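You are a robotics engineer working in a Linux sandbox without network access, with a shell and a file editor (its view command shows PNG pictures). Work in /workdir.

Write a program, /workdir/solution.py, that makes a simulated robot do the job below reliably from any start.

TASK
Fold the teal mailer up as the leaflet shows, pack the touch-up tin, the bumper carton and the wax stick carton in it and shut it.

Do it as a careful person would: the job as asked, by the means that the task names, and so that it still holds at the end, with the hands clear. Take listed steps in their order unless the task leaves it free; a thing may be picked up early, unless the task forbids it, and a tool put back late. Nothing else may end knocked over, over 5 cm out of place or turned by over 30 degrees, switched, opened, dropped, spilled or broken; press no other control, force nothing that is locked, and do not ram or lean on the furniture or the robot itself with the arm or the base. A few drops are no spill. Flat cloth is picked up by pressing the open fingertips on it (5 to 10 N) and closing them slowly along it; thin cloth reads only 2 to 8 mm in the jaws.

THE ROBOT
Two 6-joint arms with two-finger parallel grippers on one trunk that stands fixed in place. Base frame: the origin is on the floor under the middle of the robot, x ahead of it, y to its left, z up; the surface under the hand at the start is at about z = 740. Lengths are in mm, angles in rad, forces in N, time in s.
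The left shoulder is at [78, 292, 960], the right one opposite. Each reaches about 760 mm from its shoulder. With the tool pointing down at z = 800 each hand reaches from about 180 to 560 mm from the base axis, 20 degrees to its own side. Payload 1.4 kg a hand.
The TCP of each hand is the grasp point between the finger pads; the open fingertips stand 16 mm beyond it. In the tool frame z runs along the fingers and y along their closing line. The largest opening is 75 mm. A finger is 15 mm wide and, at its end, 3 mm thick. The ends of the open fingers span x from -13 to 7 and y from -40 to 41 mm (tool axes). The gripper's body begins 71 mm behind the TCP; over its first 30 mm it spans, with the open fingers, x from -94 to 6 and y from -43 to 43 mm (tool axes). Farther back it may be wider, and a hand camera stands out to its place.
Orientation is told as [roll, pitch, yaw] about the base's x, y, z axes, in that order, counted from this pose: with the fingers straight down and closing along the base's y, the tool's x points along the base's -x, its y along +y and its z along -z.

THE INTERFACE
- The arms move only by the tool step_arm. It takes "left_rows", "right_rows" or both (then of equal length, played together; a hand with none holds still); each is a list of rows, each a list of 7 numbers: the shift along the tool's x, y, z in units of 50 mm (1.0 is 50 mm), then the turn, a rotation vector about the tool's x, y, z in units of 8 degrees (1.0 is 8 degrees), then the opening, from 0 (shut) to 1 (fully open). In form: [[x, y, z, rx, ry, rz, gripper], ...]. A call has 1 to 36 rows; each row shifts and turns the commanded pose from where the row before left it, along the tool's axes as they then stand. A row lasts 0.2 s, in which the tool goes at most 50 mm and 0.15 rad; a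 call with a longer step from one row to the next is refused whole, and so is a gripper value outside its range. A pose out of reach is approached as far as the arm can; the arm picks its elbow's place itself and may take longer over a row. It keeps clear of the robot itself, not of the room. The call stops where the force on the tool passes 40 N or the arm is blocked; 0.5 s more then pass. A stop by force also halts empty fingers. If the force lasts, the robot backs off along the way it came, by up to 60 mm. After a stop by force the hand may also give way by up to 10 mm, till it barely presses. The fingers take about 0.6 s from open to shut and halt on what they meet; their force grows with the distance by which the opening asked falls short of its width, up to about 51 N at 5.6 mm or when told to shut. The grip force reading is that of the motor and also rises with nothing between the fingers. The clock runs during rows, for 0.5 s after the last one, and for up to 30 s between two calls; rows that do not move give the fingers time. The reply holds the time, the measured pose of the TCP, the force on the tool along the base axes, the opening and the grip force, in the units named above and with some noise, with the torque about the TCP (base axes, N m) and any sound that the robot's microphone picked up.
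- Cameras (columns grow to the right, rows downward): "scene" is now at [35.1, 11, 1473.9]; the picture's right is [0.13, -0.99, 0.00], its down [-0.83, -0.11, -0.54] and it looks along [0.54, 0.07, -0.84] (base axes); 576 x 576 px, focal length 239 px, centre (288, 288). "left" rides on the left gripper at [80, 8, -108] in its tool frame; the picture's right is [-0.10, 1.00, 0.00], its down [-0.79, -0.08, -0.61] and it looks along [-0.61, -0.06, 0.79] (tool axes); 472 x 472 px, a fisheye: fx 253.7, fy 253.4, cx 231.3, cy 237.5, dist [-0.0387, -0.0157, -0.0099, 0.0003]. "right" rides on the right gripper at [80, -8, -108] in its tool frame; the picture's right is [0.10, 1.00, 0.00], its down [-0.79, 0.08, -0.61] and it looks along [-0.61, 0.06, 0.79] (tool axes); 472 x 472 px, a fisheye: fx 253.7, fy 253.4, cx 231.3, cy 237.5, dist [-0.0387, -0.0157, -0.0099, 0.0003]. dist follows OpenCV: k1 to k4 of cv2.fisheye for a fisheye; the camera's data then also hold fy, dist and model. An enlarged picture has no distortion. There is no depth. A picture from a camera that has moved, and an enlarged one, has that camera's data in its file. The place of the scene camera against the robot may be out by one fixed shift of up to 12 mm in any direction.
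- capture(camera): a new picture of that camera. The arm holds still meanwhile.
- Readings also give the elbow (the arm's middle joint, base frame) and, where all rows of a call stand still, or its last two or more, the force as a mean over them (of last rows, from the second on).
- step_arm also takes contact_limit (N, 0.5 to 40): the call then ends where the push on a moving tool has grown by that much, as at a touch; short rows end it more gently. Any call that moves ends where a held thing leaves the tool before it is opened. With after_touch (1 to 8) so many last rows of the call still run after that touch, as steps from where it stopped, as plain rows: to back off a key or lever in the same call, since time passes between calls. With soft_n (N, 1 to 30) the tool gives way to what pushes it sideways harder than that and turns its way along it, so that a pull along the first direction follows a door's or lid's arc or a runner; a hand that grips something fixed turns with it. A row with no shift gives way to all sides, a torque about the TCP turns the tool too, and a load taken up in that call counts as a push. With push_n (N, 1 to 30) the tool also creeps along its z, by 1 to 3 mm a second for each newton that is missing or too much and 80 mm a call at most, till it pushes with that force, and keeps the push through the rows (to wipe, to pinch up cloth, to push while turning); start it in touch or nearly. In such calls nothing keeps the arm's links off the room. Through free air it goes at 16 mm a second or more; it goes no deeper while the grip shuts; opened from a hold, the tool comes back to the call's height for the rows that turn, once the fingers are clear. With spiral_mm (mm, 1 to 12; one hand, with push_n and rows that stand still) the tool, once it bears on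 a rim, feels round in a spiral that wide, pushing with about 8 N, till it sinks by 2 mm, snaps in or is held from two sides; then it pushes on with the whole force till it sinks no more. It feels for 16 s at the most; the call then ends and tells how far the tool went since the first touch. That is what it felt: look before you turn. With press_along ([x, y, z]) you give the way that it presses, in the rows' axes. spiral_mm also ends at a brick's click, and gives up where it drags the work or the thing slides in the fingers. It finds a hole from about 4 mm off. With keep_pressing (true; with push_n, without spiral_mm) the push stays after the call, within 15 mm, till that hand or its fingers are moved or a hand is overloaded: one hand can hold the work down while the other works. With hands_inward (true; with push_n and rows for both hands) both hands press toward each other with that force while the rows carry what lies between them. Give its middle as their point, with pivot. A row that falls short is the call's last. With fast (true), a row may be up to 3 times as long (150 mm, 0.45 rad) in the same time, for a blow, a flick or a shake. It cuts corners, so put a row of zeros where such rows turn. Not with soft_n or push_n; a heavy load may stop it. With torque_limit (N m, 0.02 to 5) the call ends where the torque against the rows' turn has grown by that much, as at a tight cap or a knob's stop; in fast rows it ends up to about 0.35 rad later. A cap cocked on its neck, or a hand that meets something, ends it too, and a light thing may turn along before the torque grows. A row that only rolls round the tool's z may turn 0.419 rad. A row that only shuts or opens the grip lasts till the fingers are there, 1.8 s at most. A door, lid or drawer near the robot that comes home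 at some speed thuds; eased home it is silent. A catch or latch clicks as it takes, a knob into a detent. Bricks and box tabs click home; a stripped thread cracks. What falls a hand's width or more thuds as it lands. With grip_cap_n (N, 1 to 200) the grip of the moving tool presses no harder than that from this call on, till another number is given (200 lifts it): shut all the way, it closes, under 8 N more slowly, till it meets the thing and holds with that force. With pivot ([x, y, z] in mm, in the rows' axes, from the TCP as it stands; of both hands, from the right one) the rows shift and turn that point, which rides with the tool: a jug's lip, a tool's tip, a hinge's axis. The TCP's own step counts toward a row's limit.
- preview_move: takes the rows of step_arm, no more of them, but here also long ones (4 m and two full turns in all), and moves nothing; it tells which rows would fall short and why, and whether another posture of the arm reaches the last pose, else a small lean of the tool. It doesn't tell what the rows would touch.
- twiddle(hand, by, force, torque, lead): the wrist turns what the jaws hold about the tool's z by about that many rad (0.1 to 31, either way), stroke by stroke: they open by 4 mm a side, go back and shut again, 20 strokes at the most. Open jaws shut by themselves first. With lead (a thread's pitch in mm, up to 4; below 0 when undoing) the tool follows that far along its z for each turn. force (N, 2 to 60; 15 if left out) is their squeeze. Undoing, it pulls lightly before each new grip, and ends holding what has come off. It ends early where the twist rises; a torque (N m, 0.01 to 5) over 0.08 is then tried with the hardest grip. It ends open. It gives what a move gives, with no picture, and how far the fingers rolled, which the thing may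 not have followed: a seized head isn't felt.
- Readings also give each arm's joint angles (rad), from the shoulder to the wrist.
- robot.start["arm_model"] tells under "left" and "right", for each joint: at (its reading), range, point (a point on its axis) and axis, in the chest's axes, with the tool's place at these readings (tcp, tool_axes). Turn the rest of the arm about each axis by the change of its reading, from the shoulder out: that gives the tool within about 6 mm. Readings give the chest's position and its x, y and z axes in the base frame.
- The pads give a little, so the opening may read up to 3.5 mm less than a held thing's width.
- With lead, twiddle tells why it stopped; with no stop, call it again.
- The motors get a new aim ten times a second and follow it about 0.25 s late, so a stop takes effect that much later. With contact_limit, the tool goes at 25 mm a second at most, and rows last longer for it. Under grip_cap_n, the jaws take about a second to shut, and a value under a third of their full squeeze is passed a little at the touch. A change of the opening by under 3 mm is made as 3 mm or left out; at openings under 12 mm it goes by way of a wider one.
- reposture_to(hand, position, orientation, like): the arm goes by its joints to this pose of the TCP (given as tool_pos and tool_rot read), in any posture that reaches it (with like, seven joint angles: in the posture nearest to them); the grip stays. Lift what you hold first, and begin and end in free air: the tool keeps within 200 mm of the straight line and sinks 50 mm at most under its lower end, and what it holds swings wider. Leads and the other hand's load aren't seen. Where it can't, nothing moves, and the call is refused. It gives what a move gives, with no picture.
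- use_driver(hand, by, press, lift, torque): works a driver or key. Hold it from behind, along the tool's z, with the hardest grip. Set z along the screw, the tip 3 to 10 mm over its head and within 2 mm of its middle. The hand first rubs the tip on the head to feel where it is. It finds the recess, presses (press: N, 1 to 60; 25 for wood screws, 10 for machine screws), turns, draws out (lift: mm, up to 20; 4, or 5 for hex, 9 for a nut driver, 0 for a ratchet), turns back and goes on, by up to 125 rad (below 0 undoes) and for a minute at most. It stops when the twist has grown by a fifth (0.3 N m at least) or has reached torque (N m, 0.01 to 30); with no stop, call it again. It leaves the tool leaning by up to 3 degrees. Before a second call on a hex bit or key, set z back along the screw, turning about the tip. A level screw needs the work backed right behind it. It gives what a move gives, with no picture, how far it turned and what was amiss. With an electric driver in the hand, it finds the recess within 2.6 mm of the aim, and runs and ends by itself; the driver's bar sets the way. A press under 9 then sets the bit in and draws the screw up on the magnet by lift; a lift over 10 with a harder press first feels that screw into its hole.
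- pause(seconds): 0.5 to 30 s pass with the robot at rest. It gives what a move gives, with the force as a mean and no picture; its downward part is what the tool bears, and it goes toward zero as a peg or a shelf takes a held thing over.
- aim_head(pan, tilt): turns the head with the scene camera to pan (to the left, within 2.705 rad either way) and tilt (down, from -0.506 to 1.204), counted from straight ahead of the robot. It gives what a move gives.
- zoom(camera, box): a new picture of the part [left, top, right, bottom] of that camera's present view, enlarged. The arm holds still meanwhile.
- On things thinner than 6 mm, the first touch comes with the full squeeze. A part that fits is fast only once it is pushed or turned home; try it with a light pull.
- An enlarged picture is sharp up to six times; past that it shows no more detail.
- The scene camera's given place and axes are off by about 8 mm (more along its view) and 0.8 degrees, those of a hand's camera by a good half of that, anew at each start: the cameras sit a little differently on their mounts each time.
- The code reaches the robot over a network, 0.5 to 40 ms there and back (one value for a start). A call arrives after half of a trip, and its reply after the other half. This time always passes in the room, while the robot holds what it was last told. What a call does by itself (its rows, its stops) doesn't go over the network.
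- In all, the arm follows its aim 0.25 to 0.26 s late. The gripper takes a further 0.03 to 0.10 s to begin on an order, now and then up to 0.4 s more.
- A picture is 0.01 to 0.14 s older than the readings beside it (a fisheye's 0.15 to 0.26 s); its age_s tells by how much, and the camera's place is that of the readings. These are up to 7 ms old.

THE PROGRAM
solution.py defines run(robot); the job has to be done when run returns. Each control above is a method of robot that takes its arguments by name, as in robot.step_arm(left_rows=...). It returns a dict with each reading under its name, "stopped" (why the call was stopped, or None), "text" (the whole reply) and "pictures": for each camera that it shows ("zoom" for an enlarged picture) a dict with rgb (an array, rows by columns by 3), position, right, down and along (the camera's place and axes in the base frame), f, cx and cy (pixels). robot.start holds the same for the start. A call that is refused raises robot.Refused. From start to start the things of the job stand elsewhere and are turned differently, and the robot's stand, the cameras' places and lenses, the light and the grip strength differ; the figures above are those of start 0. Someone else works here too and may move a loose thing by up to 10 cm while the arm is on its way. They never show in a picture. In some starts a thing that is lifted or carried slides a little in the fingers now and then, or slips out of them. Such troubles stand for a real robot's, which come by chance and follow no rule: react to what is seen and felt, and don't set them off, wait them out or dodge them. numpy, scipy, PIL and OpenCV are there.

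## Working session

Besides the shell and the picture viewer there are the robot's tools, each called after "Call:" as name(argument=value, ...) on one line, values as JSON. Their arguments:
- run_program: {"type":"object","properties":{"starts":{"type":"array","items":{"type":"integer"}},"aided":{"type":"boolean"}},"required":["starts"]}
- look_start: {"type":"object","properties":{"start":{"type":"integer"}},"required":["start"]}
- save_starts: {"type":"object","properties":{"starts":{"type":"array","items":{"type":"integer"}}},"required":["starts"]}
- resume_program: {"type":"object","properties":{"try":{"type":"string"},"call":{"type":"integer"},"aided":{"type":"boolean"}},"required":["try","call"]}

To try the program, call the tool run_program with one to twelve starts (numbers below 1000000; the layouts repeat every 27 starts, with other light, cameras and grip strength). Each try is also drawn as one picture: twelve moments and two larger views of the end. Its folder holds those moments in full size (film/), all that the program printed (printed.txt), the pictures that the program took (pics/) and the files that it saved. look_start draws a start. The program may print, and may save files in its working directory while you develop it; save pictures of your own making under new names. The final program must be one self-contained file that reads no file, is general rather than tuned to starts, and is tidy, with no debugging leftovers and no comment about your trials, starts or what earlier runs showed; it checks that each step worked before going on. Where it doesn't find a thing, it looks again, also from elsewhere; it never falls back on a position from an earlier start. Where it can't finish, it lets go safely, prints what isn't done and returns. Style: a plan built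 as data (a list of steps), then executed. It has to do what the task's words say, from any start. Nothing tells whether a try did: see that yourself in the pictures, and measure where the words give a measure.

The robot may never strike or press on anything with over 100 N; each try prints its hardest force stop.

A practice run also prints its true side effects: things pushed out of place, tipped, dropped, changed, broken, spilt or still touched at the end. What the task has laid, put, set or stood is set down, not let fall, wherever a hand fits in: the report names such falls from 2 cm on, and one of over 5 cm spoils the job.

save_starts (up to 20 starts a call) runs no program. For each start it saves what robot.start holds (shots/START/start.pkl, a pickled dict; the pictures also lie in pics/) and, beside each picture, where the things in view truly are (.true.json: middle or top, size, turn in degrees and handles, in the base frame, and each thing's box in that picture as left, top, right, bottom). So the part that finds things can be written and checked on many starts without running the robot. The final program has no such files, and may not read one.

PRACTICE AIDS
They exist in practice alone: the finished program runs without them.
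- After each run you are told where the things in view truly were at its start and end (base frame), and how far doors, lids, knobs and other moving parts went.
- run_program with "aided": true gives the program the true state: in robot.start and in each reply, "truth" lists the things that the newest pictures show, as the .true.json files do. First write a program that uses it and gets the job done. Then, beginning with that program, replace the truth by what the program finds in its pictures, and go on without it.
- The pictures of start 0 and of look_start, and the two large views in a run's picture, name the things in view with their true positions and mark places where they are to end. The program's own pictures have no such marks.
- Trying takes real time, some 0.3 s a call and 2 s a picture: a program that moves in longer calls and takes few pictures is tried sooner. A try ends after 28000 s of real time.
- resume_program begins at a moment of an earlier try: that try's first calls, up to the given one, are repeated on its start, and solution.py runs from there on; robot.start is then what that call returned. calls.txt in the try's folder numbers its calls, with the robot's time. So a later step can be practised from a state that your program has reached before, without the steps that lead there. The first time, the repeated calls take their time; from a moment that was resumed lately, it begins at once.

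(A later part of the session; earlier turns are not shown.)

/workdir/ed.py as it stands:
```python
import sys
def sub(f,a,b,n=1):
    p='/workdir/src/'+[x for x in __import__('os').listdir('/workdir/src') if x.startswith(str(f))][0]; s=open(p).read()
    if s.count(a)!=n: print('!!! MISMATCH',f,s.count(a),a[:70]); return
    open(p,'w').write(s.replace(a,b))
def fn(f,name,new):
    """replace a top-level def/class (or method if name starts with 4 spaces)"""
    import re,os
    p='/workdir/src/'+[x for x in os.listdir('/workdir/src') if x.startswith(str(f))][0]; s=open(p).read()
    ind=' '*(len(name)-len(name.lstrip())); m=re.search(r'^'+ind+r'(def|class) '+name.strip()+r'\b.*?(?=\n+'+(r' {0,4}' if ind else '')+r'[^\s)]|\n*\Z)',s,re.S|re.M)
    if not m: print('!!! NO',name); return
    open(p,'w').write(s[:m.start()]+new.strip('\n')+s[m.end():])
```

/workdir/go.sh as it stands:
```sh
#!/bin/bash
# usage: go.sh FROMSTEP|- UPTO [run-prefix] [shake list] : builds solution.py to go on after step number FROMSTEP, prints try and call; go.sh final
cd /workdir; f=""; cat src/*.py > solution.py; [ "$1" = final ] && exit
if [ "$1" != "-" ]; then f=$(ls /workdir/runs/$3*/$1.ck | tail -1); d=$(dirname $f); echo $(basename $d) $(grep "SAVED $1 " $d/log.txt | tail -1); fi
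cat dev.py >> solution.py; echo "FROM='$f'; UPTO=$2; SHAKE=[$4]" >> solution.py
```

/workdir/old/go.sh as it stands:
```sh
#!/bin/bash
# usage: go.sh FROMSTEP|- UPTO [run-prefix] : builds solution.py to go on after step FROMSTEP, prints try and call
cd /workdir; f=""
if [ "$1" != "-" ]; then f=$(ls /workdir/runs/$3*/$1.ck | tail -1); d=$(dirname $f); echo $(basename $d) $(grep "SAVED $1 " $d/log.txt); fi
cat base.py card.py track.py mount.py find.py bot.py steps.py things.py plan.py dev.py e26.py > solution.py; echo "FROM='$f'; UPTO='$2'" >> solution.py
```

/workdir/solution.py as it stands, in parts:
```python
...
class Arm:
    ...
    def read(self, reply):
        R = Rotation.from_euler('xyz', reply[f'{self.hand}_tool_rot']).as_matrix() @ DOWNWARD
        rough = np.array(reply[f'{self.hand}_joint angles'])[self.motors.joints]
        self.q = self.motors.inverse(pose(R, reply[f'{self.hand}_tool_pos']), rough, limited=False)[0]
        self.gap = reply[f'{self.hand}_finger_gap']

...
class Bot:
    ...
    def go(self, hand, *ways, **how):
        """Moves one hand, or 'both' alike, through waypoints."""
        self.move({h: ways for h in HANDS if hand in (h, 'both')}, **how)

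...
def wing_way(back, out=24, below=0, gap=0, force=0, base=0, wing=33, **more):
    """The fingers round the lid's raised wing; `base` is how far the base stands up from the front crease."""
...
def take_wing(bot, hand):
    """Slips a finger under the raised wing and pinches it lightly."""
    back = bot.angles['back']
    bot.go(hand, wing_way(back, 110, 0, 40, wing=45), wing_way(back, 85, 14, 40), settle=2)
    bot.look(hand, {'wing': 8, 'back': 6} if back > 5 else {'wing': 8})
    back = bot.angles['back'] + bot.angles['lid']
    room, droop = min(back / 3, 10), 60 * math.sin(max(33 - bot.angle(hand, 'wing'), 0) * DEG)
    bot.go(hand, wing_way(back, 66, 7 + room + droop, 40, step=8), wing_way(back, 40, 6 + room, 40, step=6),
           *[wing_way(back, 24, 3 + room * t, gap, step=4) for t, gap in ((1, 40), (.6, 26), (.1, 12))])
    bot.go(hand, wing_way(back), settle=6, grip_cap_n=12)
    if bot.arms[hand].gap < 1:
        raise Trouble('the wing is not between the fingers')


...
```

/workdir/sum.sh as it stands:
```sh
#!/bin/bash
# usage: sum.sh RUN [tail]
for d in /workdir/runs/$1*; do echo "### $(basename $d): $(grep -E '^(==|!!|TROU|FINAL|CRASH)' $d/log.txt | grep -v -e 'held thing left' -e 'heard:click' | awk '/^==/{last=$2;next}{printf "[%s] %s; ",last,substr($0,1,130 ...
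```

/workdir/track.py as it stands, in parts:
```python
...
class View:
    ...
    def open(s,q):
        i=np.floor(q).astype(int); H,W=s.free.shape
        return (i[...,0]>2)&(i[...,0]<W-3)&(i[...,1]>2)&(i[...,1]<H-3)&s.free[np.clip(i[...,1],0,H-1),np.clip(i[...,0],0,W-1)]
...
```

```bash
cd /workdir && cat > /tmp/e2.py <<'EOF'
from ed import *
sub(5, """    bot.go(hand, wing_way(back, 66, 7 + room + droop, 40, step=8), wing_way(back, 40, 6 + room, 40, step=6),
           *[wing_way(back, 24, 3 + room * t, gap, step=4) for t, gap in ((1, 40), (.6, 26), (.1, 12))])
""", """    bot.go(hand, wing_way(back, 68, 8 + room + droop, 40, step=8), trim=2)
    bot.go(hand, wing_way(back, 40, 6 + room, 40, step=6),
           *[wing_way(back, 24, 3 + room * t, gap, step=4) for t, gap in ((1, 40), (.6, 26), (.1, 12))])
""")
EOF
python /tmp/e2.py && ./go.sh - 99 && python -c "import ast;ast.parse(open('/workdir/solution.py').read())"
```

```text
(no output)
```

Call:
run_program(starts=[73,74,75,76,77,78,79,80], aided=true)

```text
start 73: the program ran to its end; ended at 1135 s after 662 calls; force stops 1, the hardest at 40 N; side effects: none; picture: runs/122_start73/film.png
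truly, at the start (base frame, mm): teal mailer middle [380.0, -76.0, 741.0], turned -77.0 degrees; touch-up tin middle [512.0, 192.0, 751.0], turned -6.0 degrees; teal mailer inside top [384.0, -75.0, 743.0], turned -77.0 degrees; bumper carton middle [563.0, -361.0, 750.0], turned 154.0 degrees; wax stick carton middle [676.0, -259.0, 749.0], turned 6.0 degrees; teal mailer right front ear middle [322.0, -219.0, 741.0], turned to -0.0 degrees (shut 90.0, open 0.0); teal mailer left front ear middle [264.0, 25.0, 741.0], turned to -0.0 degrees (shut 90.0, open 0.0); teal mailer right outer wall middle [412.0, -211.0, 741.0], turned to -0.0 degrees (shut 90.0, open 0.0); teal mailer left outer wall middle [348.0, 58.0, 741.0], turned to -0.0 degrees (shut 90.0, open 0.0); teal mailer left wall top middle [339.0, 95.0, 741.0], turned to 0.0 degrees (shut 90.0, open 0.0); teal mailer right wall top middle [421.0, -247.0, 741.0], turned to 0.0 degrees (shut 90.0, open 0.0); teal mailer left inner wall middle [331.0, 131.0, 741.0], turned to 0.0 degrees (shut 90.0, open 0.0); teal mailer front wall middle [292.0, -97.0, 741.0], turned to 0.0 degrees (shut 90.0, open 0.0); teal mailer right inner wall middle [429.0, -284.0, 741.0], turned to 0.0 degrees (shut 90.0, open 0.0); teal mailer right back ear middle [496.0, -177.0, 741.0], turned to 0.0 degrees (shut 90.0, open 0.0); teal mailer left back ear middle [438.0, 66.0, 741.0], turned to 0.0 degrees (shut 90.0, open 0.0)
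truly, at the end (base frame, mm): teal mailer middle [427.0, -4.0, 741.0], turned -90.0 degrees; touch-up tin middle [432.0, 47.0, 754.0], turned 10.0 degrees; teal mailer inside top [431.0, -4.0, 743.0], turned -90.0 degrees; bumper carton middle [435.0, -16.0, 753.0], turned 180.0 degrees; wax stick carton middle [431.0, -70.0, 752.0], turned -1.0 degrees; teal mailer right wall top middle [427.0, -104.0, 811.0], turned to 80.9 degrees (shut 90.0, open 0.0); teal mailer right front ear middle [396.0, -104.0, 775.0], turned to 89.5 degrees (shut 90.0, open 0.0); teal mailer left wall top middle [427.0, 96.0, 811.0], turned to 81.1 degrees (shut 90.0, open 0.0); teal mailer left front ear middle [396.0, 96.0, 775.0], turned to 89.5 degrees (shut 90.0, open 0.0); teal mailer right outer wall middle [427.0, -108.0, 776.0], turned to 89.7 degrees (shut 90.0, open 0.0); teal mailer right inner wall middle [427.0, -100.0, 778.0], turned to 98.4 degrees (shut 90.0, open 0.0); teal mailer left outer wall middle [427.0, 99.0, 776.0], turned to 89.7 degrees (shut 90.0, open 0.0); teal mailer right lid wing middle [429.0, -94.0, 783.0], turned to 95.6 degrees (shut 90.0, open 0.0); teal mailer left inner wall middle [427.0, 92.0, 778.0], turned to 98.2 degrees (shut 90.0, open 0.0); teal mailer left lid wing middle [429.0, 85.0, 783.0], turned to 97.1 degrees (shut 90.0, open 0.0)
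truly, parts that move: teal mailer right front ear turns from 90 (shut) to 0 (open) degrees: -0 at the start, -77.5 to 159.5 on the way, 89.5 at the end; teal mailer left front ear turns from 90 (shut) to 0 (open) degrees: -0 at the start, -77.5 to 156.1 on the way, 89.5 at the end; teal mailer right outer wall turns from 90 (shut) to 0 (open) degrees: -0 at the start, -0.2 to 90.4 on the way, 89.7 at the end; teal mailer left outer wall turns from 90 (shut) to 0 (open) degrees: -0 at the start, -3.1 to 90.4 on the way, 89.7 at the end; teal mailer left wall top turns from 90 (shut) to 0 (open) degrees: 0 at the start, -1.1 to 99.2 on the way, 81.1 at the end; teal mailer right wall top turns from 90 (shut) to 0 (open) degrees: 0 at the start, -0.6 to 99.3 on the way, 80.9 at the end; teal mailer left inner wall turns from 90 (shut) to 0 (open) degrees: 0 at the start, 0 to 108.9 on the way, 98.2 at the end; teal mailer front wall turns from 90 (shut) to 0 (open) degrees: 0 at the start, 0 to 162.4 on the way, 89.4 at the end
Trouble in the step "crease the front wall": the mailer is not as expected.
Trouble in the step "crease the front wall": a hand was held up.

start 74: the program ran to its end; ended at 1002 s after 582 calls; force stops 0; side effects: none; picture: runs/122_start74/film.png
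truly, at the start (base frame, mm): teal mailer middle [279.0, -126.0, 741.0], turned -65.0 degrees; touch-up tin middle [456.0, 215.0, 751.0], turned -76.0 degrees; teal mailer inside top [283.0, -124.0, 743.0], turned -65.0 degrees; bumper carton middle [485.0, -425.0, 750.0], turned -151.0 degrees; wax stick carton middle [366.0, -481.0, 749.0], turned 103.0 degrees; teal mailer left outer wall middle [221.0, -1.0, 741.0], turned to -0.0 degrees (shut 90.0, open 0.0); teal mailer left back ear middle [308.0, 25.0, 741.0], turned to 0.0 degrees (shut 90.0, open 0.0); teal mailer right inner wall middle [368.0, -320.0, 741.0], turned to 0.0 degrees (shut 90.0, open 0.0); teal mailer left wall top middle [206.0, 34.0, 741.0], turned to 0.0 degrees (shut 90.0, open 0.0); teal mailer right wall top middle [353.0, -286.0, 741.0], turned to 0.0 degrees (shut 90.0, open 0.0); teal mailer right front ear middle [250.0, -277.0, 741.0], turned to -0.0 degrees (shut 90.0, open 0.0); teal mailer back wall middle [362.0, -88.0, 741.0], turned to -0.0 degrees (shut 90.0, open 0.0); teal mailer left inner wall middle [190.0, 67.0, 741.0], turned to 0.0 degrees (shut 90.0, open 0.0); teal mailer right outer wall middle [337.0, -251.0, 741.0], turned to -0.0 degrees (shut 90.0, open 0.0); teal mailer left front ear middle [145.0, -50.0, 741.0], turned to -0.0 degrees (shut 90.0, open 0.0); teal mailer left lid wing middle [394.0, 56.0, 741.0], turned to 0.0 degrees (shut 90.0, open 0.0)
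truly, at the end (base frame, mm): teal mailer middle [435.0, -2.0, 741.0], turned -92.0 degrees; touch-up tin middle [439.0, 52.0, 754.0], turned -64.0 degrees; teal mailer inside top [439.0, -2.0, 743.0], turned -92.0 degrees; bumper carton middle [440.0, -13.0, 753.0], turned 179.0 degrees; wax stick carton middle [434.0, -68.0, 752.0], turned 178.0 degrees; teal mailer right wall top middle [432.0, -102.0, 811.0], turned to 81.7 degrees (shut 90.0, open 0.0); teal mailer left front ear middle [407.0, 99.0, 775.0], turned to 89.5 degrees (shut 90.0, open 0.0); teal mailer left wall top middle [439.0, 98.0, 811.0], turned to 81.2 degrees (shut 90.0, open 0.0); teal mailer right outer wall middle [432.0, -106.0, 776.0], turned to 89.7 degrees (shut 90.0, open 0.0); teal mailer right inner wall middle [432.0, -99.0, 778.0], turned to 97.6 degrees (shut 90.0, open 0.0); teal mailer right lid wing middle [434.0, -91.0, 783.0], turned to 97.2 degrees (shut 90.0, open 0.0); teal mailer left outer wall middle [439.0, 101.0, 776.0], turned to 89.7 degrees (shut 90.0, open 0.0); teal mailer left inner wall middle [438.0, 94.0, 778.0], turned to 98.2 degrees (shut 90.0, open 0.0); teal mailer left lid wing middle [440.0, 87.0, 783.0], turned to 96.9 degrees (shut 90.0, open 0.0)
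truly, parts that move: teal mailer left outer wall turns from 90 (shut) to 0 (open) degrees: -0 at the start, -3.4 to 90.4 on the way, 89.7 at the end; teal mailer left back ear turns from 90 (shut) to 0 (open) degrees: 0 at the start, -75.8 to 151.7 on the way, 89.5 at the end; teal mailer right inner wall turns from 90 (shut) to 0 (open) degrees: 0 at the start, 0 to 107.4 on the way, 97.6 at the end; teal mailer left wall top turns from 90 (shut) to 0 (open) degrees: 0 at the start, -1 to 99.5 on the way, 81.2 at the end; teal mailer right wall top turns from 90 (shut) to 0 (open) degrees: 0 at the start, -0.8 to 99.3 on the way, 81.7 at the end; teal mailer right front ear turns from 90 (shut) to 0 (open) degrees: -0 at the start, -77 to 158.3 on the way, 89.5 at the end; teal mailer back wall turns from 90 (shut) to 0 (open) degrees: -0 at the start, -0 to 161.6 on the way, 90.9 at the end; teal mailer left inner wall turns from 90 (shut) to 0 (open) degrees: 0 at the start, 0 to 106.1 on the way, 98.2 at the end

start 75: the program ran to its end; ended at 1018 s after 598 calls; force stops 0; side effects: none; picture: runs/122_start75/film.png
truly, at the start (base frame, mm): teal mailer middle [431.0, 47.0, 741.0], turned -67.0 degrees; touch-up tin middle [493.0, 323.0, 751.0], turned 144.0 degrees; teal mailer inside top [435.0, 49.0, 743.0], turned -67.0 degrees; bumper carton middle [600.0, -279.0, 750.0], turned 153.0 degrees; wax stick carton middle [647.0, -384.0, 749.0], turned -83.0 degrees; teal mailer left front ear middle [300.0, 128.0, 741.0], turned to -0.0 degrees (shut 90.0, open 0.0); teal mailer left outer wall middle [377.0, 175.0, 741.0], turned to -0.0 degrees (shut 90.0, open 0.0); teal mailer front wall middle [347.0, 12.0, 741.0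], turned to 0.0 degrees (shut 90.0, open 0.0); teal mailer left wall top middle [363.0, 210.0, 741.0], turned to 0.0 degrees (shut 90.0, open 0.0); teal mailer left inner wall middle [348.0, 244.0, 741.0], turned to 0.0 degrees (shut 90.0, open 0.0); teal mailer left back ear middle [465.0, 197.0, 741.0], turned to 0.0 degrees (shut 90.0, open 0.0); teal mailer back wall middle [515.0, 83.0, 741.0], turned to -0.0 degrees (shut 90.0, open 0.0); teal mailer right front ear middle [397.0, -103.0, 741.0], turned to -0.0 degrees (shut 90.0, open 0.0); teal mailer right outer wall middle [484.0, -80.0, 741.0], turned to -0.0 degrees (shut 90.0, open 0.0); teal mailer left lid wing middle [552.0, 226.0, 741.0], turned to 0.0 degrees (shut 90.0, open 0.0); teal mailer lid middle [597.0, 117.0, 741.0], turned to -0.0 degrees (shut 90.0, open 0.0)
truly, at the end (base frame, mm): teal mailer middle [419.0, -6.0, 741.0], turned -90.0 degrees; touch-up tin middle [417.0, 49.0, 754.0], turned 141.0 degrees; teal mailer inside top [423.0, -6.0, 743.0], turned -90.0 degrees; bumper carton middle [420.0, -19.0, 753.0], turned 180.0 degrees; wax stick carton middle [417.0, -75.0, 752.0], turned 0.0 degrees; teal mailer right wall top middle [419.0, -106.0, 811.0], turned to 81.0 degrees (shut 90.0, open 0.0); teal mailer left wall top middle [420.0, 95.0, 811.0], turned to 80.9 degrees (shut 90.0, open 0.0); teal mailer left front ear middle [388.0, 95.0, 775.0], turned to 89.5 degrees (shut 90.0, open 0.0); teal mailer right outer wall middle [419.0, -109.0, 776.0], turned to 89.7 degrees (shut 90.0, open 0.0); teal mailer right inner wall middle [419.0, -102.0, 778.0], turned to 98.4 degrees (shut 90.0, open 0.0); teal mailer left outer wall middle [420.0, 98.0, 776.0], turned to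 89.7 degrees (shut 90.0, open 0.0); teal mailer right lid wing middle [421.0, -95.0, 783.0], turned to 96.3 degrees (shut 90.0, open 0.0); teal mailer left inner wall middle [420.0, 91.0, 778.0], turned to 98.5 degrees (shut 90.0, open 0.0); teal mailer left lid wing middle [422.0, 85.0, 783.0], turned to 93.5 degrees (shut 90.0, open 0.0)
truly, parts that move: teal mailer left front ear turns from 90 (shut) to 0 (open) degrees: -0 at the start, -77.7 to 160.3 on the way, 89.5 at the end; teal mailer left outer wall turns from 90 (shut) to 0 (open) degrees: -0 at the start, -3.3 to 90.4 on the way, 89.7 at the end; teal mailer front wall turns from 90 (shut) to 0 (open) degrees: 0 at the start, 0 to 162.6 on the way, 89.4 at the end; teal mailer left wall top turns from 90 (shut) to 0 (open) degrees: 0 at the start, -0.6 to 98 on the way, 80.9 at the end; teal mailer left inner wall turns from 90 (shut) to 0 (open) degrees: 0 at the start, 0 to 108 on the way, 98.5 at the end; teal mailer left back ear turns from 90 (shut) to 0 (open) degrees: 0 at the start, -78.8 to 155 on the way, 89.5 at the end; teal mailer back wall turns from 90 (shut) to 0 (open) degrees: -0 at the start, -0 to 162.5 on the way, 90.9 at the end; teal mailer right front ear turns from 90 (shut) to 0 (open) degrees: -0 at the start, -77.7 to 162.2 on the way, 89.5 at the end

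start 76: the program ran to its end; ended at 1049 s after 607 calls; force stops 0; side effects: none; picture: runs/122_start76/film.png
truly, at the start (base frame, mm): teal mailer middle [393.0, -101.0, 741.0], turned -78.0 degrees; touch-up tin middle [611.0, 172.0, 751.0], turned -11.0 degrees; teal mailer inside top [396.0, -100.0, 743.0], turned -78.0 degrees; bumper carton middle [514.0, -396.0, 750.0], turned -78.0 degrees; wax stick carton middle [601.0, -294.0, 749.0], turned 129.0 degrees; teal mailer left front ear middle [279.0, 3.0, 741.0], turned to -0.0 degrees (shut 90.0, open 0.0); teal mailer left wall top middle [356.0, 71.0, 741.0], turned to 0.0 degrees (shut 90.0, open 0.0); teal mailer left outer wall middle [364.0, 34.0, 741.0], turned to -0.0 degrees (shut 90.0, open 0.0); teal mailer left inner wall middle [349.0, 108.0, 741.0], turned to 0.0 degrees (shut 90.0, open 0.0); teal mailer front wall middle [304.0, -119.0, 741.0], turned to 0.0 degrees (shut 90.0, open 0.0); teal mailer right front ear middle [331.0, -242.0, 741.0], turned to -0.0 degrees (shut 90.0, open 0.0); teal mailer left back ear middle [455.0, 40.0, 741.0], turned to 0.0 degrees (shut 90.0, open 0.0); teal mailer right outer wall middle [421.0, -236.0, 741.0], turned to -0.0 degrees (shut 90.0, open 0.0); teal mailer right wall top middle [429.0, -273.0, 741.0], turned to 0.0 degrees (shut 90.0, open 0.0); teal mailer right inner wall middle [436.0, -309.0, 741.0], turned to 0.0 degrees (shut 90.0, open 0.0); teal mailer back wall middle [482.0, -82.0, 741.0], turned to -0.0 degrees (shut 90.0, open 0.0)
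truly, at the end (base frame, mm): teal mailer middle [412.0, -9.0, 741.0], turned -89.0 degrees; touch-up tin middle [412.0, 44.0, 754.0], turned 4.0 degrees; teal mailer inside top [416.0, -9.0, 743.0], turned -89.0 degrees; bumper carton middle [413.0, -21.0, 753.0], turned 1.0 degrees; wax stick carton middle [410.0, -73.0, 752.0], turned 179.0 degrees; teal mailer right wall top middle [414.0, -109.0, 811.0], turned to 80.8 degrees (shut 90.0, open 0.0); teal mailer right front ear middle [382.0, -110.0, 775.0], turned to 89.5 degrees (shut 90.0, open 0.0); teal mailer right outer wall middle [414.0, -113.0, 776.0], turned to 89.7 degrees (shut 90.0, open 0.0); teal mailer left wall top middle [410.0, 91.0, 811.0], turned to 80.7 degrees (shut 90.0, open 0.0); teal mailer left front ear middle [379.0, 91.0, 775.0], turned to 89.5 degrees (shut 90.0, open 0.0); teal mailer right inner wall middle [414.0, -105.0, 778.0], turned to 98.5 degrees (shut 90.0, open 0.0); teal mailer right lid wing middle [415.0, -98.0, 783.0], turned to 96.3 degrees (shut 90.0, open 0.0); teal mailer left outer wall middle [410.0, 94.0, 776.0], turned to 89.7 degrees (shut 90.0, open 0.0); teal mailer left inner wall middle [410.0, 87.0, 778.0], turned to 98.6 degrees (shut 90.0, open 0.0); teal mailer left lid wing middle [412.0, 80.0, 783.0], turned to 96.6 degrees (shut 90.0, open 0.0)
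truly, parts that move: teal mailer left front ear turns from 90 (shut) to 0 (open) degrees: -0 at the start, -77.7 to 154.7 on the way, 89.5 at the end; teal mailer left wall top turns from 90 (shut) to 0 (open) degrees: 0 at the start, -0.8 to 99.4 on the way, 80.7 at the end; teal mailer left outer wall turns from 90 (shut) to 0 (open) degrees: -0 at the start, -3.2 to 90.4 on the way, 89.7 at the end; teal mailer left inner wall turns from 90 (shut) to 0 (open) degrees: 0 at the start, 0 to 110.3 on the way, 98.6 at the end; teal mailer front wall turns from 90 (shut) to 0 (open) degrees: 0 at the start, 0 to 162.5 on the way, 89.4 at the end; teal mailer right front ear turns from 90 (shut) to 0 (open) degrees: -0 at the start, -77.7 to 163.6 on the way, 89.5 at the end; teal mailer left back ear turns from 90 (shut) to 0 (open) degrees: 0 at the start, -76.5 to 153.5 on the way, 89.5 at the end; teal mailer right outer wall turns from 90 (shut) to 0 (open) degrees: -0 at the start, -0.3 to 90.5 on the way, 89.7 at the end

start 77: the program ran to its end; ended at 966 s after 560 calls; force stops 0; side effects: none; picture: runs/122_start77/film.png
truly, at the start (base frame, mm): teal mailer middle [365.0, 33.0, 741.0], turned -60.0 degrees; touch-up tin middle [550.0, 309.0, 751.0], turned -63.0 degrees; teal mailer inside top [369.0, 35.0, 743.0], turned -60.0 degrees; bumper carton middle [332.0, -443.0, 750.0], turned 75.0 degrees; wax stick carton middle [463.0, -291.0, 749.0], turned -8.0 degrees; teal mailer right front ear middle [349.0, -120.0, 741.0], turned to -0.0 degrees (shut 90.0, open 0.0); teal mailer right wall top middle [452.0, -119.0, 741.0], turned to 0.0 degrees (shut 90.0, open 0.0); teal mailer right inner wall middle [470.0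, -152.0, 741.0], turned to 0.0 degrees (shut 90.0, open 0.0); teal mailer right outer wall middle [433.0, -87.0, 741.0], turned to -0.0 degrees (shut 90.0, open 0.0); teal mailer left outer wall middle [297.0, 154.0, 741.0], turned to -0.0 degrees (shut 90.0, open 0.0); teal mailer left wall top middle [278.0, 186.0, 741.0], turned to 0.0 degrees (shut 90.0, open 0.0); teal mailer left front ear middle [225.0, 98.0, 741.0], turned to -0.0 degrees (shut 90.0, open 0.0); teal mailer left back ear middle [381.0, 187.0, 741.0], turned to 0.0 degrees (shut 90.0, open 0.0); teal mailer left inner wall middle [260.0, 219.0, 741.0], turned to 0.0 degrees (shut 90.0, open 0.0); teal mailer front wall middle [286.0, -11.0, 741.0], turned to 0.0 degrees (shut 90.0, open 0.0); teal mailer back wall middle [444.0, 78.0, 741.0], turned to -0.0 degrees (shut 90.0, open 0.0)
truly, at the end (base frame, mm): teal mailer middle [415.0, 4.0, 741.0], turned -96.0 degrees; touch-up tin middle [417.0, 60.0, 754.0], turned -69.0 degrees; teal mailer inside top [419.0, 3.0, 743.0], turned -96.0 degrees; bumper carton middle [419.0, -10.0, 753.0], turned 173.0 degrees; wax stick carton middle [409.0, -62.0, 752.0], turned -6.0 degrees; teal mailer left front ear middle [394.0, 106.0, 775.0], turned to 89.5 degrees (shut 90.0, open 0.0); teal mailer left wall top middle [425.0, 103.0, 811.0], turned to 80.5 degrees (shut 90.0, open 0.0); teal mailer right wall top middle [404.0, -96.0, 811.0], turned to 80.5 degrees (shut 90.0, open 0.0); teal mailer right front ear middle [372.0, -93.0, 775.0], turned to 89.5 degrees (shut 90.0, open 0.0); teal mailer left outer wall middle [425.0, 106.0, 776.0], turned to 89.7 degrees (shut 90.0, open 0.0); teal mailer right outer wall middle [404.0, -99.0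, 776.0], turned to 89.7 degrees (shut 90.0, open 0.0); teal mailer left inner wall middle [425.0, 99.0, 778.0], turned to 98.8 degrees (shut 90.0, open 0.0); teal mailer right inner wall middle [404.0, -92.0, 778.0], turned to 98.8 degrees (shut 90.0, open 0.0); teal mailer left lid wing middle [426.0, 93.0, 783.0], turned to 94.5 degrees (shut 90.0, open 0.0); teal mailer right lid wing middle [407.0, -84.0, 783.0], turned to 98.5 degrees (shut 90.0, open 0.0)
truly, parts that move: teal mailer right front ear turns from 90 (shut) to 0 (open) degrees: -0 at the start, -77.9 to 157.6 on the way, 89.5 at the end; teal mailer right wall top turns from 90 (shut) to 0 (open) degrees: 0 at the start, -0.1 to 99.4 on the way, 80.5 at the end; teal mailer right inner wall turns from 90 (shut) to 0 (open) degrees: 0 at the start, 0 to 107.1 on the way, 98.8 at the end; teal mailer right outer wall turns from 90 (shut) to 0 (open) degrees: -0 at the start, -0 to 90.4 on the way, 89.7 at the end; teal mailer left outer wall turns from 90 (shut) to 0 (open) degrees: -0 at the start, -3.2 to 90.4 on the way, 89.7 at the end; teal mailer left wall top turns from 90 (shut) to 0 (open) degrees: 0 at the start, -1.1 to 99.3 on the way, 80.5 at the end; teal mailer left front ear turns from 90 (shut) to 0 (open) degrees: -0 at the start, -77.9 to 162 on the way, 89.5 at the end; teal mailer left back ear turns from 90 (shut) to 0 (open) degrees: 0 at the start, -78.3 to 151.2 on the way, 89.5 at the end

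start 78: the program ran to its end; ended at 1262 s after 765 calls; force stops 1, the hardest at 40 N; side effects: none; picture: runs/122_start78/film.png
truly, at the start (base frame, mm): teal mailer middle [254.0, 54.0, 741.0], turned -100.0 degrees; touch-up tin middle [521.0, 254.0, 751.0], turned 54.0 degrees; teal mailer inside top [258.0, 54.0, 743.0], turned -100.0 degrees; bumper carton middle [402.0, -210.0, 750.0], turned 1.0 degrees; wax stick carton middle [487.0, -387.0, 749.0], turned -123.0 degrees; teal mailer right back ear middle [320.0, -85.0, 741.0], turned to 0.0 degrees (shut 90.0, open 0.0); teal mailer right lid wing middle [410.0, -94.0, 741.0], turned to 0.0 degrees (shut 90.0, open 0.0); teal mailer right inner wall middle [215.0, -155.0, 741.0], turned to 0.0 degrees (shut 90.0, open 0.0); teal mailer right wall top middle [222.0, -118.0, 741.0], turned to 0.0 degrees (shut 90.0, open 0.0); teal mailer right outer wall middle [229.0, -81.0, 741.0], turned to -0.0 degrees (shut 90.0, open 0.0); teal mailer back wall middle [344.0, 38.0, 741.0], turned to -0.0 degrees (shut 90.0, open 0.0); teal mailer front wall middle [165.0, 71.0, 741.0], turned to -0.0 degrees (shut 90.0, open 0.0); teal mailer left outer wall middle [279.0, 190.0, 741.0], turned to -0.0 degrees (shut 90.0, open 0.0); teal mailer left back ear middle [365.0, 161.0, 741.0], turned to 0.0 degrees (shut 90.0, open 0.0); teal mailer left front ear middle [189.0, 194.0, 741.0], turned to -0.0 degrees (shut 90.0, open 0.0); teal mailer left wall top middle [286.0, 227.0, 741.0], turned to 0.0 degrees (shut 90.0, open 0.0)
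truly, at the end (base frame, mm): teal mailer middle [429.0, 0.0, 741.0], turned -84.0 degrees; touch-up tin middle [428.0, 52.0, 754.0], turned 59.0 degrees; teal mailer inside top [433.0, 1.0, 743.0], turned -84.0 degrees; bumper carton middle [437.0, -11.0, 753.0], turned 6.0 degrees; wax stick carton middle [428.0, -62.0, 752.0], turned -174.0 degrees; teal mailer right lid wing middle [441.0, -112.0, 826.0], turned to -37.0 degrees (shut 90.0, open 0.0); teal mailer left wall top middle [419.0, 100.0, 811.0], turned to 81.1 degrees (shut 90.0, open 0.0); teal mailer left front ear middle [388.0, 97.0, 775.0], turned to 89.5 degrees (shut 90.0, open 0.0); teal mailer right front ear middle [408.0, -103.0, 775.0], turned to 89.5 degrees (shut 90.0, open 0.0); teal mailer right wall top middle [439.0, -100.0, 811.0], turned to 82.4 degrees (shut 90.0, open 0.0); teal mailer left outer wall middle [419.0, 103.0, 776.0], turned to 89.7 degrees (shut 90.0, open 0.0); teal mailer left inner wall middle [420.0, 96.0, 778.0], turned to 98.2 degrees (shut 90.0, open 0.0); teal mailer left lid wing middle [421.0, 89.0, 785.0], turned to 96.6 degrees (shut 90.0, open 0.0); teal mailer right outer wall middle [440.0, -103.0, 776.0], turned to 89.6 degrees (shut 90.0, open 0.0); teal mailer right inner wall middle [439.0, -96.0, 777.0], turned to 97.0 degrees (shut 90.0, open 0.0)
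truly, parts that move: teal mailer right back ear turns from 90 (shut) to 0 (open) degrees: 0 at the start, -75.3 to 166.5 on the way, 89.5 at the end; teal mailer right lid wing turns from 90 (shut) to 0 (open) degrees: 0 at the start, -37 to 48.3 on the way, -37 at the end; teal mailer right inner wall turns from 90 (shut) to 0 (open) degrees: 0 at the start, -0.2 to 106 on the way, 97 at the end; teal mailer right wall top turns from 90 (shut) to 0 (open) degrees: 0 at the start, -1.4 to 99.1 on the way, 82.4 at the end; teal mailer right outer wall turns from 90 (shut) to 0 (open) degrees: -0 at the start, -0.4 to 90.5 on the way, 89.6 at the end; teal mailer back wall turns from 90 (shut) to 0 (open) degrees: -0 at the start, -0 to 161.5 on the way, 90.9 at the end; teal mailer front wall turns from 90 (shut) to 0 (open) degrees: -0 at the start, -0 to 162.4 on the way, 89.3 at the end; teal mailer left outer wall turns from 90 (shut) to 0 (open) degrees: -0 at the start, -2.8 to 90.4 on the way, 89.7 at the end
Trouble in the step "crease the front wall": it does not look right.
Trouble in the step "fold the right wing in": the mailer is not as expected.
Trouble in the step "fold the right wing in": the mailer is not as expected.

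start 79: the program ran to its end; ended at 1029 s after 601 calls; force stops 0; side effects: none; picture: runs/122_start79/film.png
truly, at the start (base frame, mm): teal mailer middle [361.0, -50.0, 742.0], turned -59.0 degrees; touch-up tin middle [373.0, 447.0, 751.0], turned 52.0 degrees; teal mailer inside top [365.0, -48.0, 743.0], turned -59.0 degrees; bumper carton middle [599.0, -245.0, 750.0], turned 46.0 degrees; wax stick carton middle [435.0, -354.0, 749.0], turned 150.0 degrees; teal mailer left outer wall middle [290.0, 68.0, 742.0], turned to 0.0 degrees (shut 90.0, open 0.0); teal mailer left back ear middle [374.0, 103.0, 742.0], turned to 0.0 degrees (shut 90.0, open 0.0); teal mailer left wall top middle [271.0, 100.0, 742.0], turned to -0.0 degrees (shut 90.0, open 0.0); teal mailer right front ear middle [349.0, -204.0, 742.0], turned to -0.0 degrees (shut 90.0, open 0.0); teal mailer left inner wall middle [251.0, 132.0, 742.0], turned to -0.0 degrees (shut 90.0, open 0.0); teal mailer right wall top middle [452.0, -201.0, 742.0], turned to 0.0 degrees (shut 90.0, open 0.0); teal mailer right inner wall middle [472.0, -233.0, 741.0], turned to 0.0 degrees (shut 90.0, open 0.0); teal mailer right outer wall middle [433.0, -169.0, 742.0], turned to -0.0 degrees (shut 90.0, open 0.0); teal mailer left lid wing middle [455.0, 143.0, 742.0], turned to 0.0 degrees (shut 90.0, open 0.0); teal mailer left front ear middle [220.0, 10.0, 741.0], turned to 0.0 degrees (shut 90.0, open 0.0); teal mailer back wall middle [440.0, -3.0, 742.0], turned to 0.0 degrees (shut 90.0, open 0.0)
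truly, at the end (base frame, mm): teal mailer middle [423.0, 0.0, 741.0], turned -89.0 degrees; touch-up tin middle [418.0, 55.0, 754.0], turned 27.0 degrees; teal mailer inside top [427.0, 0.0, 743.0], turned -89.0 degrees; bumper carton middle [425.0, -13.0, 753.0], turned 1.0 degrees; wax stick carton middle [421.0, -66.0, 752.0], turned -179.0 degrees; teal mailer right wall top middle [424.0, -100.0, 811.0], turned to 80.7 degrees (shut 90.0, open 0.0); teal mailer right front ear middle [393.0, -101.0, 775.0], turned to 89.5 degrees (shut 90.0, open 0.0); teal mailer left wall top middle [422.0, 100.0, 811.0], turned to 80.1 degrees (shut 90.0, open 0.0); teal mailer left front ear middle [390.0, 100.0, 775.0], turned to 89.5 degrees (shut 90.0, open 0.0); teal mailer right outer wall middle [424.0, -104.0, 776.0], turned to 89.7 degrees (shut 90.0, open 0.0); teal mailer left outer wall middle [422.0, 103.0, 776.0], turned to 89.7 degrees (shut 90.0, open 0.0); teal mailer right inner wall middle [424.0, -96.0, 778.0], turned to 98.6 degrees (shut 90.0, open 0.0); teal mailer left inner wall middle [422.0, 96.0, 778.0], turned to 99.2 degrees (shut 90.0, open 0.0); teal mailer right lid wing middle [426.0, -89.0, 783.0], turned to 96.2 degrees (shut 90.0, open 0.0); teal mailer left lid wing middle [424.0, 89.0, 783.0], turned to 96.6 degrees (shut 90.0, open 0.0)
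truly, parts that move: teal mailer left outer wall turns from 90 (shut) to 0 (open) degrees: 0 at the start, -2.9 to 90.4 on the way, 89.7 at the end; teal mailer left back ear turns from 90 (shut) to 0 (open) degrees: 0 at the start, -76.3 to 150.7 on the way, 89.5 at the end; teal mailer left wall top turns from 90 (shut) to 0 (open) degrees: -0 at the start, -1.1 to 98.9 on the way, 80.1 at the end; teal mailer right front ear turns from 90 (shut) to 0 (open) degrees: -0 at the start, -77.1 to 158.3 on the way, 89.5 at the end; teal mailer left inner wall turns from 90 (shut) to 0 (open) degrees: -0 at the start, -0 to 111.8 on the way, 99.2 at the end; teal mailer right wall top turns from 90 (shut) to 0 (open) degrees: 0 at the start, -0.4 to 98.5 on the way, 80.7 at the end; teal mailer right inner wall turns from 90 (shut) to 0 (open) degrees: 0 at the start, 0 to 110.1 on the way, 98.6 at the end; teal mailer right outer wall turns from 90 (shut) to 0 (open) degrees: -0 at the start, -0.1 to 90.4 on the way, 89.7 at the end

start 80: the program ran to its end; ended at 1027 s after 600 calls; force stops 0; side effects: none; picture: runs/122_start80/film.png
truly, at the start (base frame, mm): teal mailer middle [328.0, 41.0, 741.0], turned -61.0 degrees; touch-up tin middle [552.0, 319.0, 751.0], turned 9.0 degrees; teal mailer inside top [332.0, 43.0, 743.0], turned -61.0 degrees; bumper carton middle [270.0, -249.0, 750.0], turned -1.0 degrees; wax stick carton middle [538.0, -117.0, 749.0], turned -97.0 degrees; teal mailer left back ear middle [347.0, 194.0, 741.0], turned to 0.0 degrees (shut 90.0, open 0.0); teal mailer left outer wall middle [262.0, 162.0, 741.0], turned to -0.0 degrees (shut 90.0, open 0.0); teal mailer left lid wing middle [430.0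, 231.0, 741.0], turned to 0.0 degrees (shut 90.0, open 0.0); teal mailer left wall top middle [244.0, 196.0, 741.0], turned to 0.0 degrees (shut 90.0, open 0.0); teal mailer back wall middle [408.0, 85.0, 741.0], turned to -0.0 degrees (shut 90.0, open 0.0); teal mailer left inner wall middle [226.0, 228.0, 741.0], turned to 0.0 degrees (shut 90.0, open 0.0); teal mailer lid middle [487.0, 128.0, 741.0], turned to -0.0 degrees (shut 90.0, open 0.0); teal mailer right front ear middle [310.0, -111.0, 741.0], turned to -0.0 degrees (shut 90.0, open 0.0); teal mailer front wall middle [249.0, -2.0, 741.0], turned to 0.0 degrees (shut 90.0, open 0.0); teal mailer left front ear middle [190.0, 108.0, 741.0], turned to -0.0 degrees (shut 90.0, open 0.0); teal mailer right outer wall middle [395.0, -80.0, 741.0], turned to -0.0 degrees (shut 90.0, open 0.0)
truly, at the end (base frame, mm): teal mailer middle [413.0, -8.0, 741.0], turned -89.0 degrees; touch-up tin middle [413.0, 43.0, 754.0], turned 8.0 degrees; teal mailer inside top [417.0, -8.0, 743.0], turned -89.0 degrees; bumper carton middle [416.0, -19.0, 753.0], turned 1.0 degrees; wax stick carton middle [412.0, -73.0, 752.0], turned -177.0 degrees; teal mailer right wall top middle [415.0, -108.0, 811.0], turned to 80.4 degrees (shut 90.0, open 0.0); teal mailer right front ear middle [383.0, -108.0, 775.0], turned to 89.5 degrees (shut 90.0, open 0.0); teal mailer right outer wall middle [415.0, -111.0, 776.0], turned to 89.7 degrees (shut 90.0, open 0.0); teal mailer left wall top middle [411.0, 92.0, 811.0], turned to 80.7 degrees (shut 90.0, open 0.0); teal mailer left front ear middle [379.0, 92.0, 775.0], turned to 89.5 degrees (shut 90.0, open 0.0); teal mailer right inner wall middle [415.0, -104.0, 778.0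], turned to 98.9 degrees (shut 90.0, open 0.0); teal mailer right lid wing middle [416.0, -96.0, 783.0], turned to 97.0 degrees (shut 90.0, open 0.0); teal mailer left outer wall middle [411.0, 96.0, 776.0], turned to 89.7 degrees (shut 90.0, open 0.0); teal mailer left inner wall middle [411.0, 89.0, 778.0], turned to 98.6 degrees (shut 90.0, open 0.0); teal mailer left lid wing middle [413.0, 82.0, 783.0], turned to 96.2 degrees (shut 90.0, open 0.0)
truly, parts that move: teal mailer left back ear turns from 90 (shut) to 0 (open) degrees: 0 at the start, -77.5 to 152.1 on the way, 89.5 at the end; teal mailer left outer wall turns from 90 (shut) to 0 (open) degrees: -0 at the start, -2.7 to 90.4 on the way, 89.7 at the end; teal mailer left lid wing turns from 90 (shut) to 0 (open) degrees: 0 at the start, 0 to 167.6 on the way, 96.2 at the end; teal mailer left wall top turns from 90 (shut) to 0 (open) degrees: 0 at the start, -1.1 to 99.4 on the way, 80.7 at the end; teal mailer back wall turns from 90 (shut) to 0 (open) degrees: -0 at the start, -0 to 162.1 on the way, 90.9 at the end; teal mailer left inner wall turns from 90 (shut) to 0 (open) degrees: 0 at the start, 0 to 107 on the way, 98.6 at the end; teal mailer lid turns from 90 (shut) to 0 (open) degrees: -0 at the start, -5.6 to 91.5 on the way, 91.5 at the end; teal mailer right front ear turns from 90 (shut) to 0 (open) degrees: -0 at the start, -77.5 to 159.6 on the way, 89.5 at the end
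```

```bash
cd /workdir && ls runs | tail -3 && ./sum.sh 122
```

```text
122_start78
122_start79
122_start80
### 122_start73: [8] TROUBLE 8 the mailer is not as expected; [8] !! 218 stopped in row 6 (right hand): FORCE (the readings are from after the stop); [28] FINAL ok lid~89 lt=81 lw=97 lid=92 rt=81 rw=96 tuck=88; last: 28
### 122_start74: [28] FINAL ok lid~88 lt=81 lw=97 lid=92 rt=82 rw=97 tuck=88; last: 28
### 122_start75: [28] FINAL ok lid~89 lt=81 lw=94 lid=92 rt=81 rw=96 tuck=88; last: 28
### 122_start76: [28] FINAL ok lid~89 lt=81 lw=97 lid=92 rt=81 rw=96 tuck=88; last: 28
### 122_start77: [28] FINAL ok lid~88 lt=80 lw=94 lid=92 rt=80 rw=98 tuck=88; last: 28
### 122_start78: [8] TROUBLE 8 it does not look right; [25] TROUBLE 25 the mailer is not as expected; [25] TROUBLE 25 the mailer is not as expected; [25] !! 662 stopped in row 14 (right hand): FORCE (the readings are from after the stop); [28] FINAL ok lid~89 lt=81 lw=97 lid=89 rt=82 rw=-37 tuck=90; last: 28
### 122_start79: [28] FINAL ok lid~88 lt=80 lw=97 lid=92 rt=81 rw=96 tuck=88; last: 28
### 122_start80: [28] FINAL ok lid~89 lt=81 lw=96 lid=92 rt=80 rw=97 tuck=88; last: 28
```

```bash
cd /workdir && awk '/^== 8 /{p=1} /^== 9 /{p=0} p' runs/122_start78/log.txt | cut -c1-210
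```

```text
== 8 crease the front wall
[215] change_hold:3 back=80 | r [232,-30,191] e[2,0,1] g0
[216] release:1 li=0 | l [210,2,91] e[0,2,1] g50
[217] change_hold:6  | r [231,-30,191] e[1,0,1] g0
[218] take:1  | l [233,-1,87] e[-4,-3,-4] g71
[219] see l take:2 262 0.93  [-0.   5.8 -0.5]
[220] take:3  | l [187,-1,18] e[-1,-3,-3] g71
[221] see l take:4 227 0.93  [ 2.  -0.7 -0.6]
[222] take:5  | l [177,-1,8] e[-1,-3,0] g71
[223] take:9 m[416,0]-90 | l [179,-6,-4] e[5,-8,-6] g71 Fl30
[224] crease_front:9  | r [-19,-139,41] e[1,-5,-1] g0 Fl31
[225] see r crease_front:10 125 0.95  [ 2.9 -0.2 -0.3]
[226] crease_front:12  | r [-19,-125,15] e[1,0,2] g0 Fl30
[227] crease_front:15 front=78 m[419,-1]-89 | r [-16,-69,60] e[4,-8,3] g0
[229] see r crease_front:18 182 0.95  [-5.6 -8.  -0.6]
[230] crease_front:15 front=94 m[437,-5]-84 | r [-12,-43,53] e[8,-6,0] g0 Fl31
[232] see r crease_front:18 189 0.76  [ -9.7 -14.7  -0.3]
[233] crease_front:15 front=103 m[457,-6]-78 | r [-10,-35,35] e[10,-19,-5] g0
[235] see r crease_front:18 183 0.87  [ -8.7 -17.3   0.4] front:140/103
[236] press_wall:12 front=145 lfe=-17 m[459,-6]-77 rfe=-17 | r [-20,-32,15] e[0,-23,-18] g0
[237] press_wall:14 front=148 lfe=-27 rfe=-27 | r [-21,-31,12] e[-1,-23,-19] g0
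[238] press_wall:14 front=150 lfe=-33 rfe=-33 | r [-21,-31,11] e[-1,-23,-20] g0
[240] press_wall:19 front=132 lfe=-21 rfe=-21 | r [-21,-30,32] e[-1,-18,-4] g0
[241] crease_front:20 front=91 m[463,-6]-76 | r [-20,-73,54] e[0,-3,-2] g0
[242] crease_front:21  | r [-20,-76,119] e[0,0,3] g0
[243] see r crease_front:22 236 0.82  [-0.9 -2.2  0.8]
TROUBLE 8 it does not look right
RECOVER
[244] withdraw:8  | r [16,354,230] e[2,1,2] g0
[245] withdraw:6  | l [172,416,6] e[-1,5,5] g75
[246] withdraw:8  | l [230,402,95] e[0,1,1] g75
[247] let_go:14  | l [429,210,211] e[-1,0,1] g75
[249] let_go:14  | r [431,210,209] e[1,0,-1] g0
[251] survey:2  | l [430,210,212] e[0,0,2] g75 | r [430,210,210] e[0,0,0] g0
[254] locate_mailer:9  | l [189,381,178] e[-1,1,-2] g75 | r [208,379,179] e[-1,-1,-1] g75
[256] see l locate_mailer:15 194 0.91  [-1.3  0.8  1.2]
[256] see r locate_mailer:15 258 0.92  [ 0.2 -2.8  2.3]
rescan front:89>93/91
[258] see l locate_mailer:15 209 0.86  [-0.1 -0.3  0.5]
[258] see r locate_mailer:15 260 0.96  [-0.6  0.1  1.6]
[258] find wax (array([ 498.7, -421.4]), 166) [508, -416, 749]165
[258] find tin (array([568. , 317.2]), 0) [570, 318, 751]62
[258] find bum (array([ 570.6, -314.9]), -179) [580, -311, 750]-1
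[259] drag:17 m[463,-5]-76 rbe=-37 rw=8 | l [184,383,37] e[1,-3,2] g0 | r [193,522,54] e[-8,17,19] g0
[260] see l drag:19 159 0.75  [-1.7 -1.4 -2.1] rw:18/8
[261] see r drag:19 256 0.87  [-1.9  0.1  2.6] rw:18/8
[262] drag:20 m[463,-5]-75 rw=14 | l [183,381,2] e[1,-5,0] g0 | r [200,501,2] e[0,-5,0] g0
[263] drag:21 m[429,-2]-85 | l [201,379,3] e[1,-2,1] g0 | r [198,412,5] e[-2,6,3] g0
[264] drag:28 m[427,-2]-85 | l [201,379,3] e[1,-2,1] g0 | r [198,409,5] e[-2,3,3] g0
[265] drag:28  | l [201,379,3] e[1,-2,1] g0 | r [198,408,4] e[-2,2,2] g0
[266] drag:29  | l [199,383,71] e[-1,2,1] g0 | r [198,406,71] e[-2,0,1] g0
[267] see l drag:32 229 0.89  [3.5 0.3 0.3] rw:18/14
[268] see r drag:33 314 0.93  [-0.8 -1.8 -1.9] rw:18/14
[269] drag:17  | l [193,376,34] e[-2,-5,-1] g0 | r [206,408,35] e[2,-3,0] g0
[270] see l drag:19 170 0.93  [ 1.4 -0.3  0.1] rw:18/14
[271] see r drag:19 231 0.9  [-0.7 -0.4  0.8] rw:18/14
[272] drag:20  | l [194,375,3] e[0,-6,1] g0 | r [207,404,2] e[2,-6,0] g0
[273] drag:21 m[422,-2]-87 | l [199,377,3] e[-1,-4,1] g0 | r [201,386,3] e[1,5,1] g0
[274] drag:28 m[421,-2]-87 | l [199,377,3] e[-1,-4,1] g0 | r [201,385,3] e[1,4,1] g0
[275] drag:28 m[420,-1]-87 | l [200,377,3] e[0,-4,1] g0 | r [200,382,3] e[0,1,1] g0
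[276] drag:28  | l [200,378,3] e[0,-3,1] g0 | r [200,382,3] e[0,1,1] g0
[277] drag:29  | l [197,381,71] e[-3,0,1] g0 | r [200,382,71] e[0,1,1] g0
[278] see l drag:32 251 0.93  [ 1.6 -0.5  0.1] rw:18/14
[279] see r drag:33 295 0.9  [-0.7 -1.5 -0.7] rw:18/14
[280] change_hold:6  | l [232,-26,190] e[2,4,0] g0 | r [232,-24,189] e[2,6,-1] g0
recovered
== 8 crease the front wall
[281] change_hold:6  | l [230,-31,192] e[0,-1,2] g0 | r [231,-29,190] e[1,1,0] g0
[282] take:1  | l [237,-1,88] e[0,-3,-2] g70
[283] see l take:2 266 0.84  [0.1 0.5 0.5]
[284] take:3  | l [189,-1,17] e[0,-3,-3] g70
[285] see l take:4 236 0.9  [ 1.7  0.7 -0.2]
[286] take:5  | l [179,-1,5] e[1,-3,-3] g70
[287] take:9 m[421,-2]-87 | l [181,-6,-4] e[7,-8,-6] g70 Fl31
[288] crease_front:9  | r [-20,-75,84] e[0,-5,-3] g0 Fl31
[289] see r crease_front:10 211 0.82  [-0.1 -1.7 -2.1]
[290] crease_front:12 front=92 | r [-17,-59,56] e[3,0,-1] g0 Fl31
[291] crease_front:15 front=118 m[422,-2]-87 | r [-17,-32,53] e[3,5,-1] g0
[292] crease_front:15 front=140 | r [-18,-14,39] e[2,1,-1] g0
[293] press_wall:12 front=156 lfe=-53 rfe=-53 | r [-19,-11,21] e[1,-2,-12] g0 Fl29
[294] press_wall:14 front=162 lfe=-76 rfe=-76 | r [-19,-10,15] e[1,-2,-16] g0
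[296] press_wall:19 front=141 lfe=-43 rfe=-43 | r [-20,-16,39] e[0,-4,3] g0
[297] crease_front:20 front=97 | r [-22,-70,55] e[-2,0,-1] g0
[298] crease_front:21  | r [-22,-74,119] e[-2,2,3] g0
[299] see r crease_front:22 254 0.86  [ 1.1  0.9 -1.6]
SAVED 8 299
```

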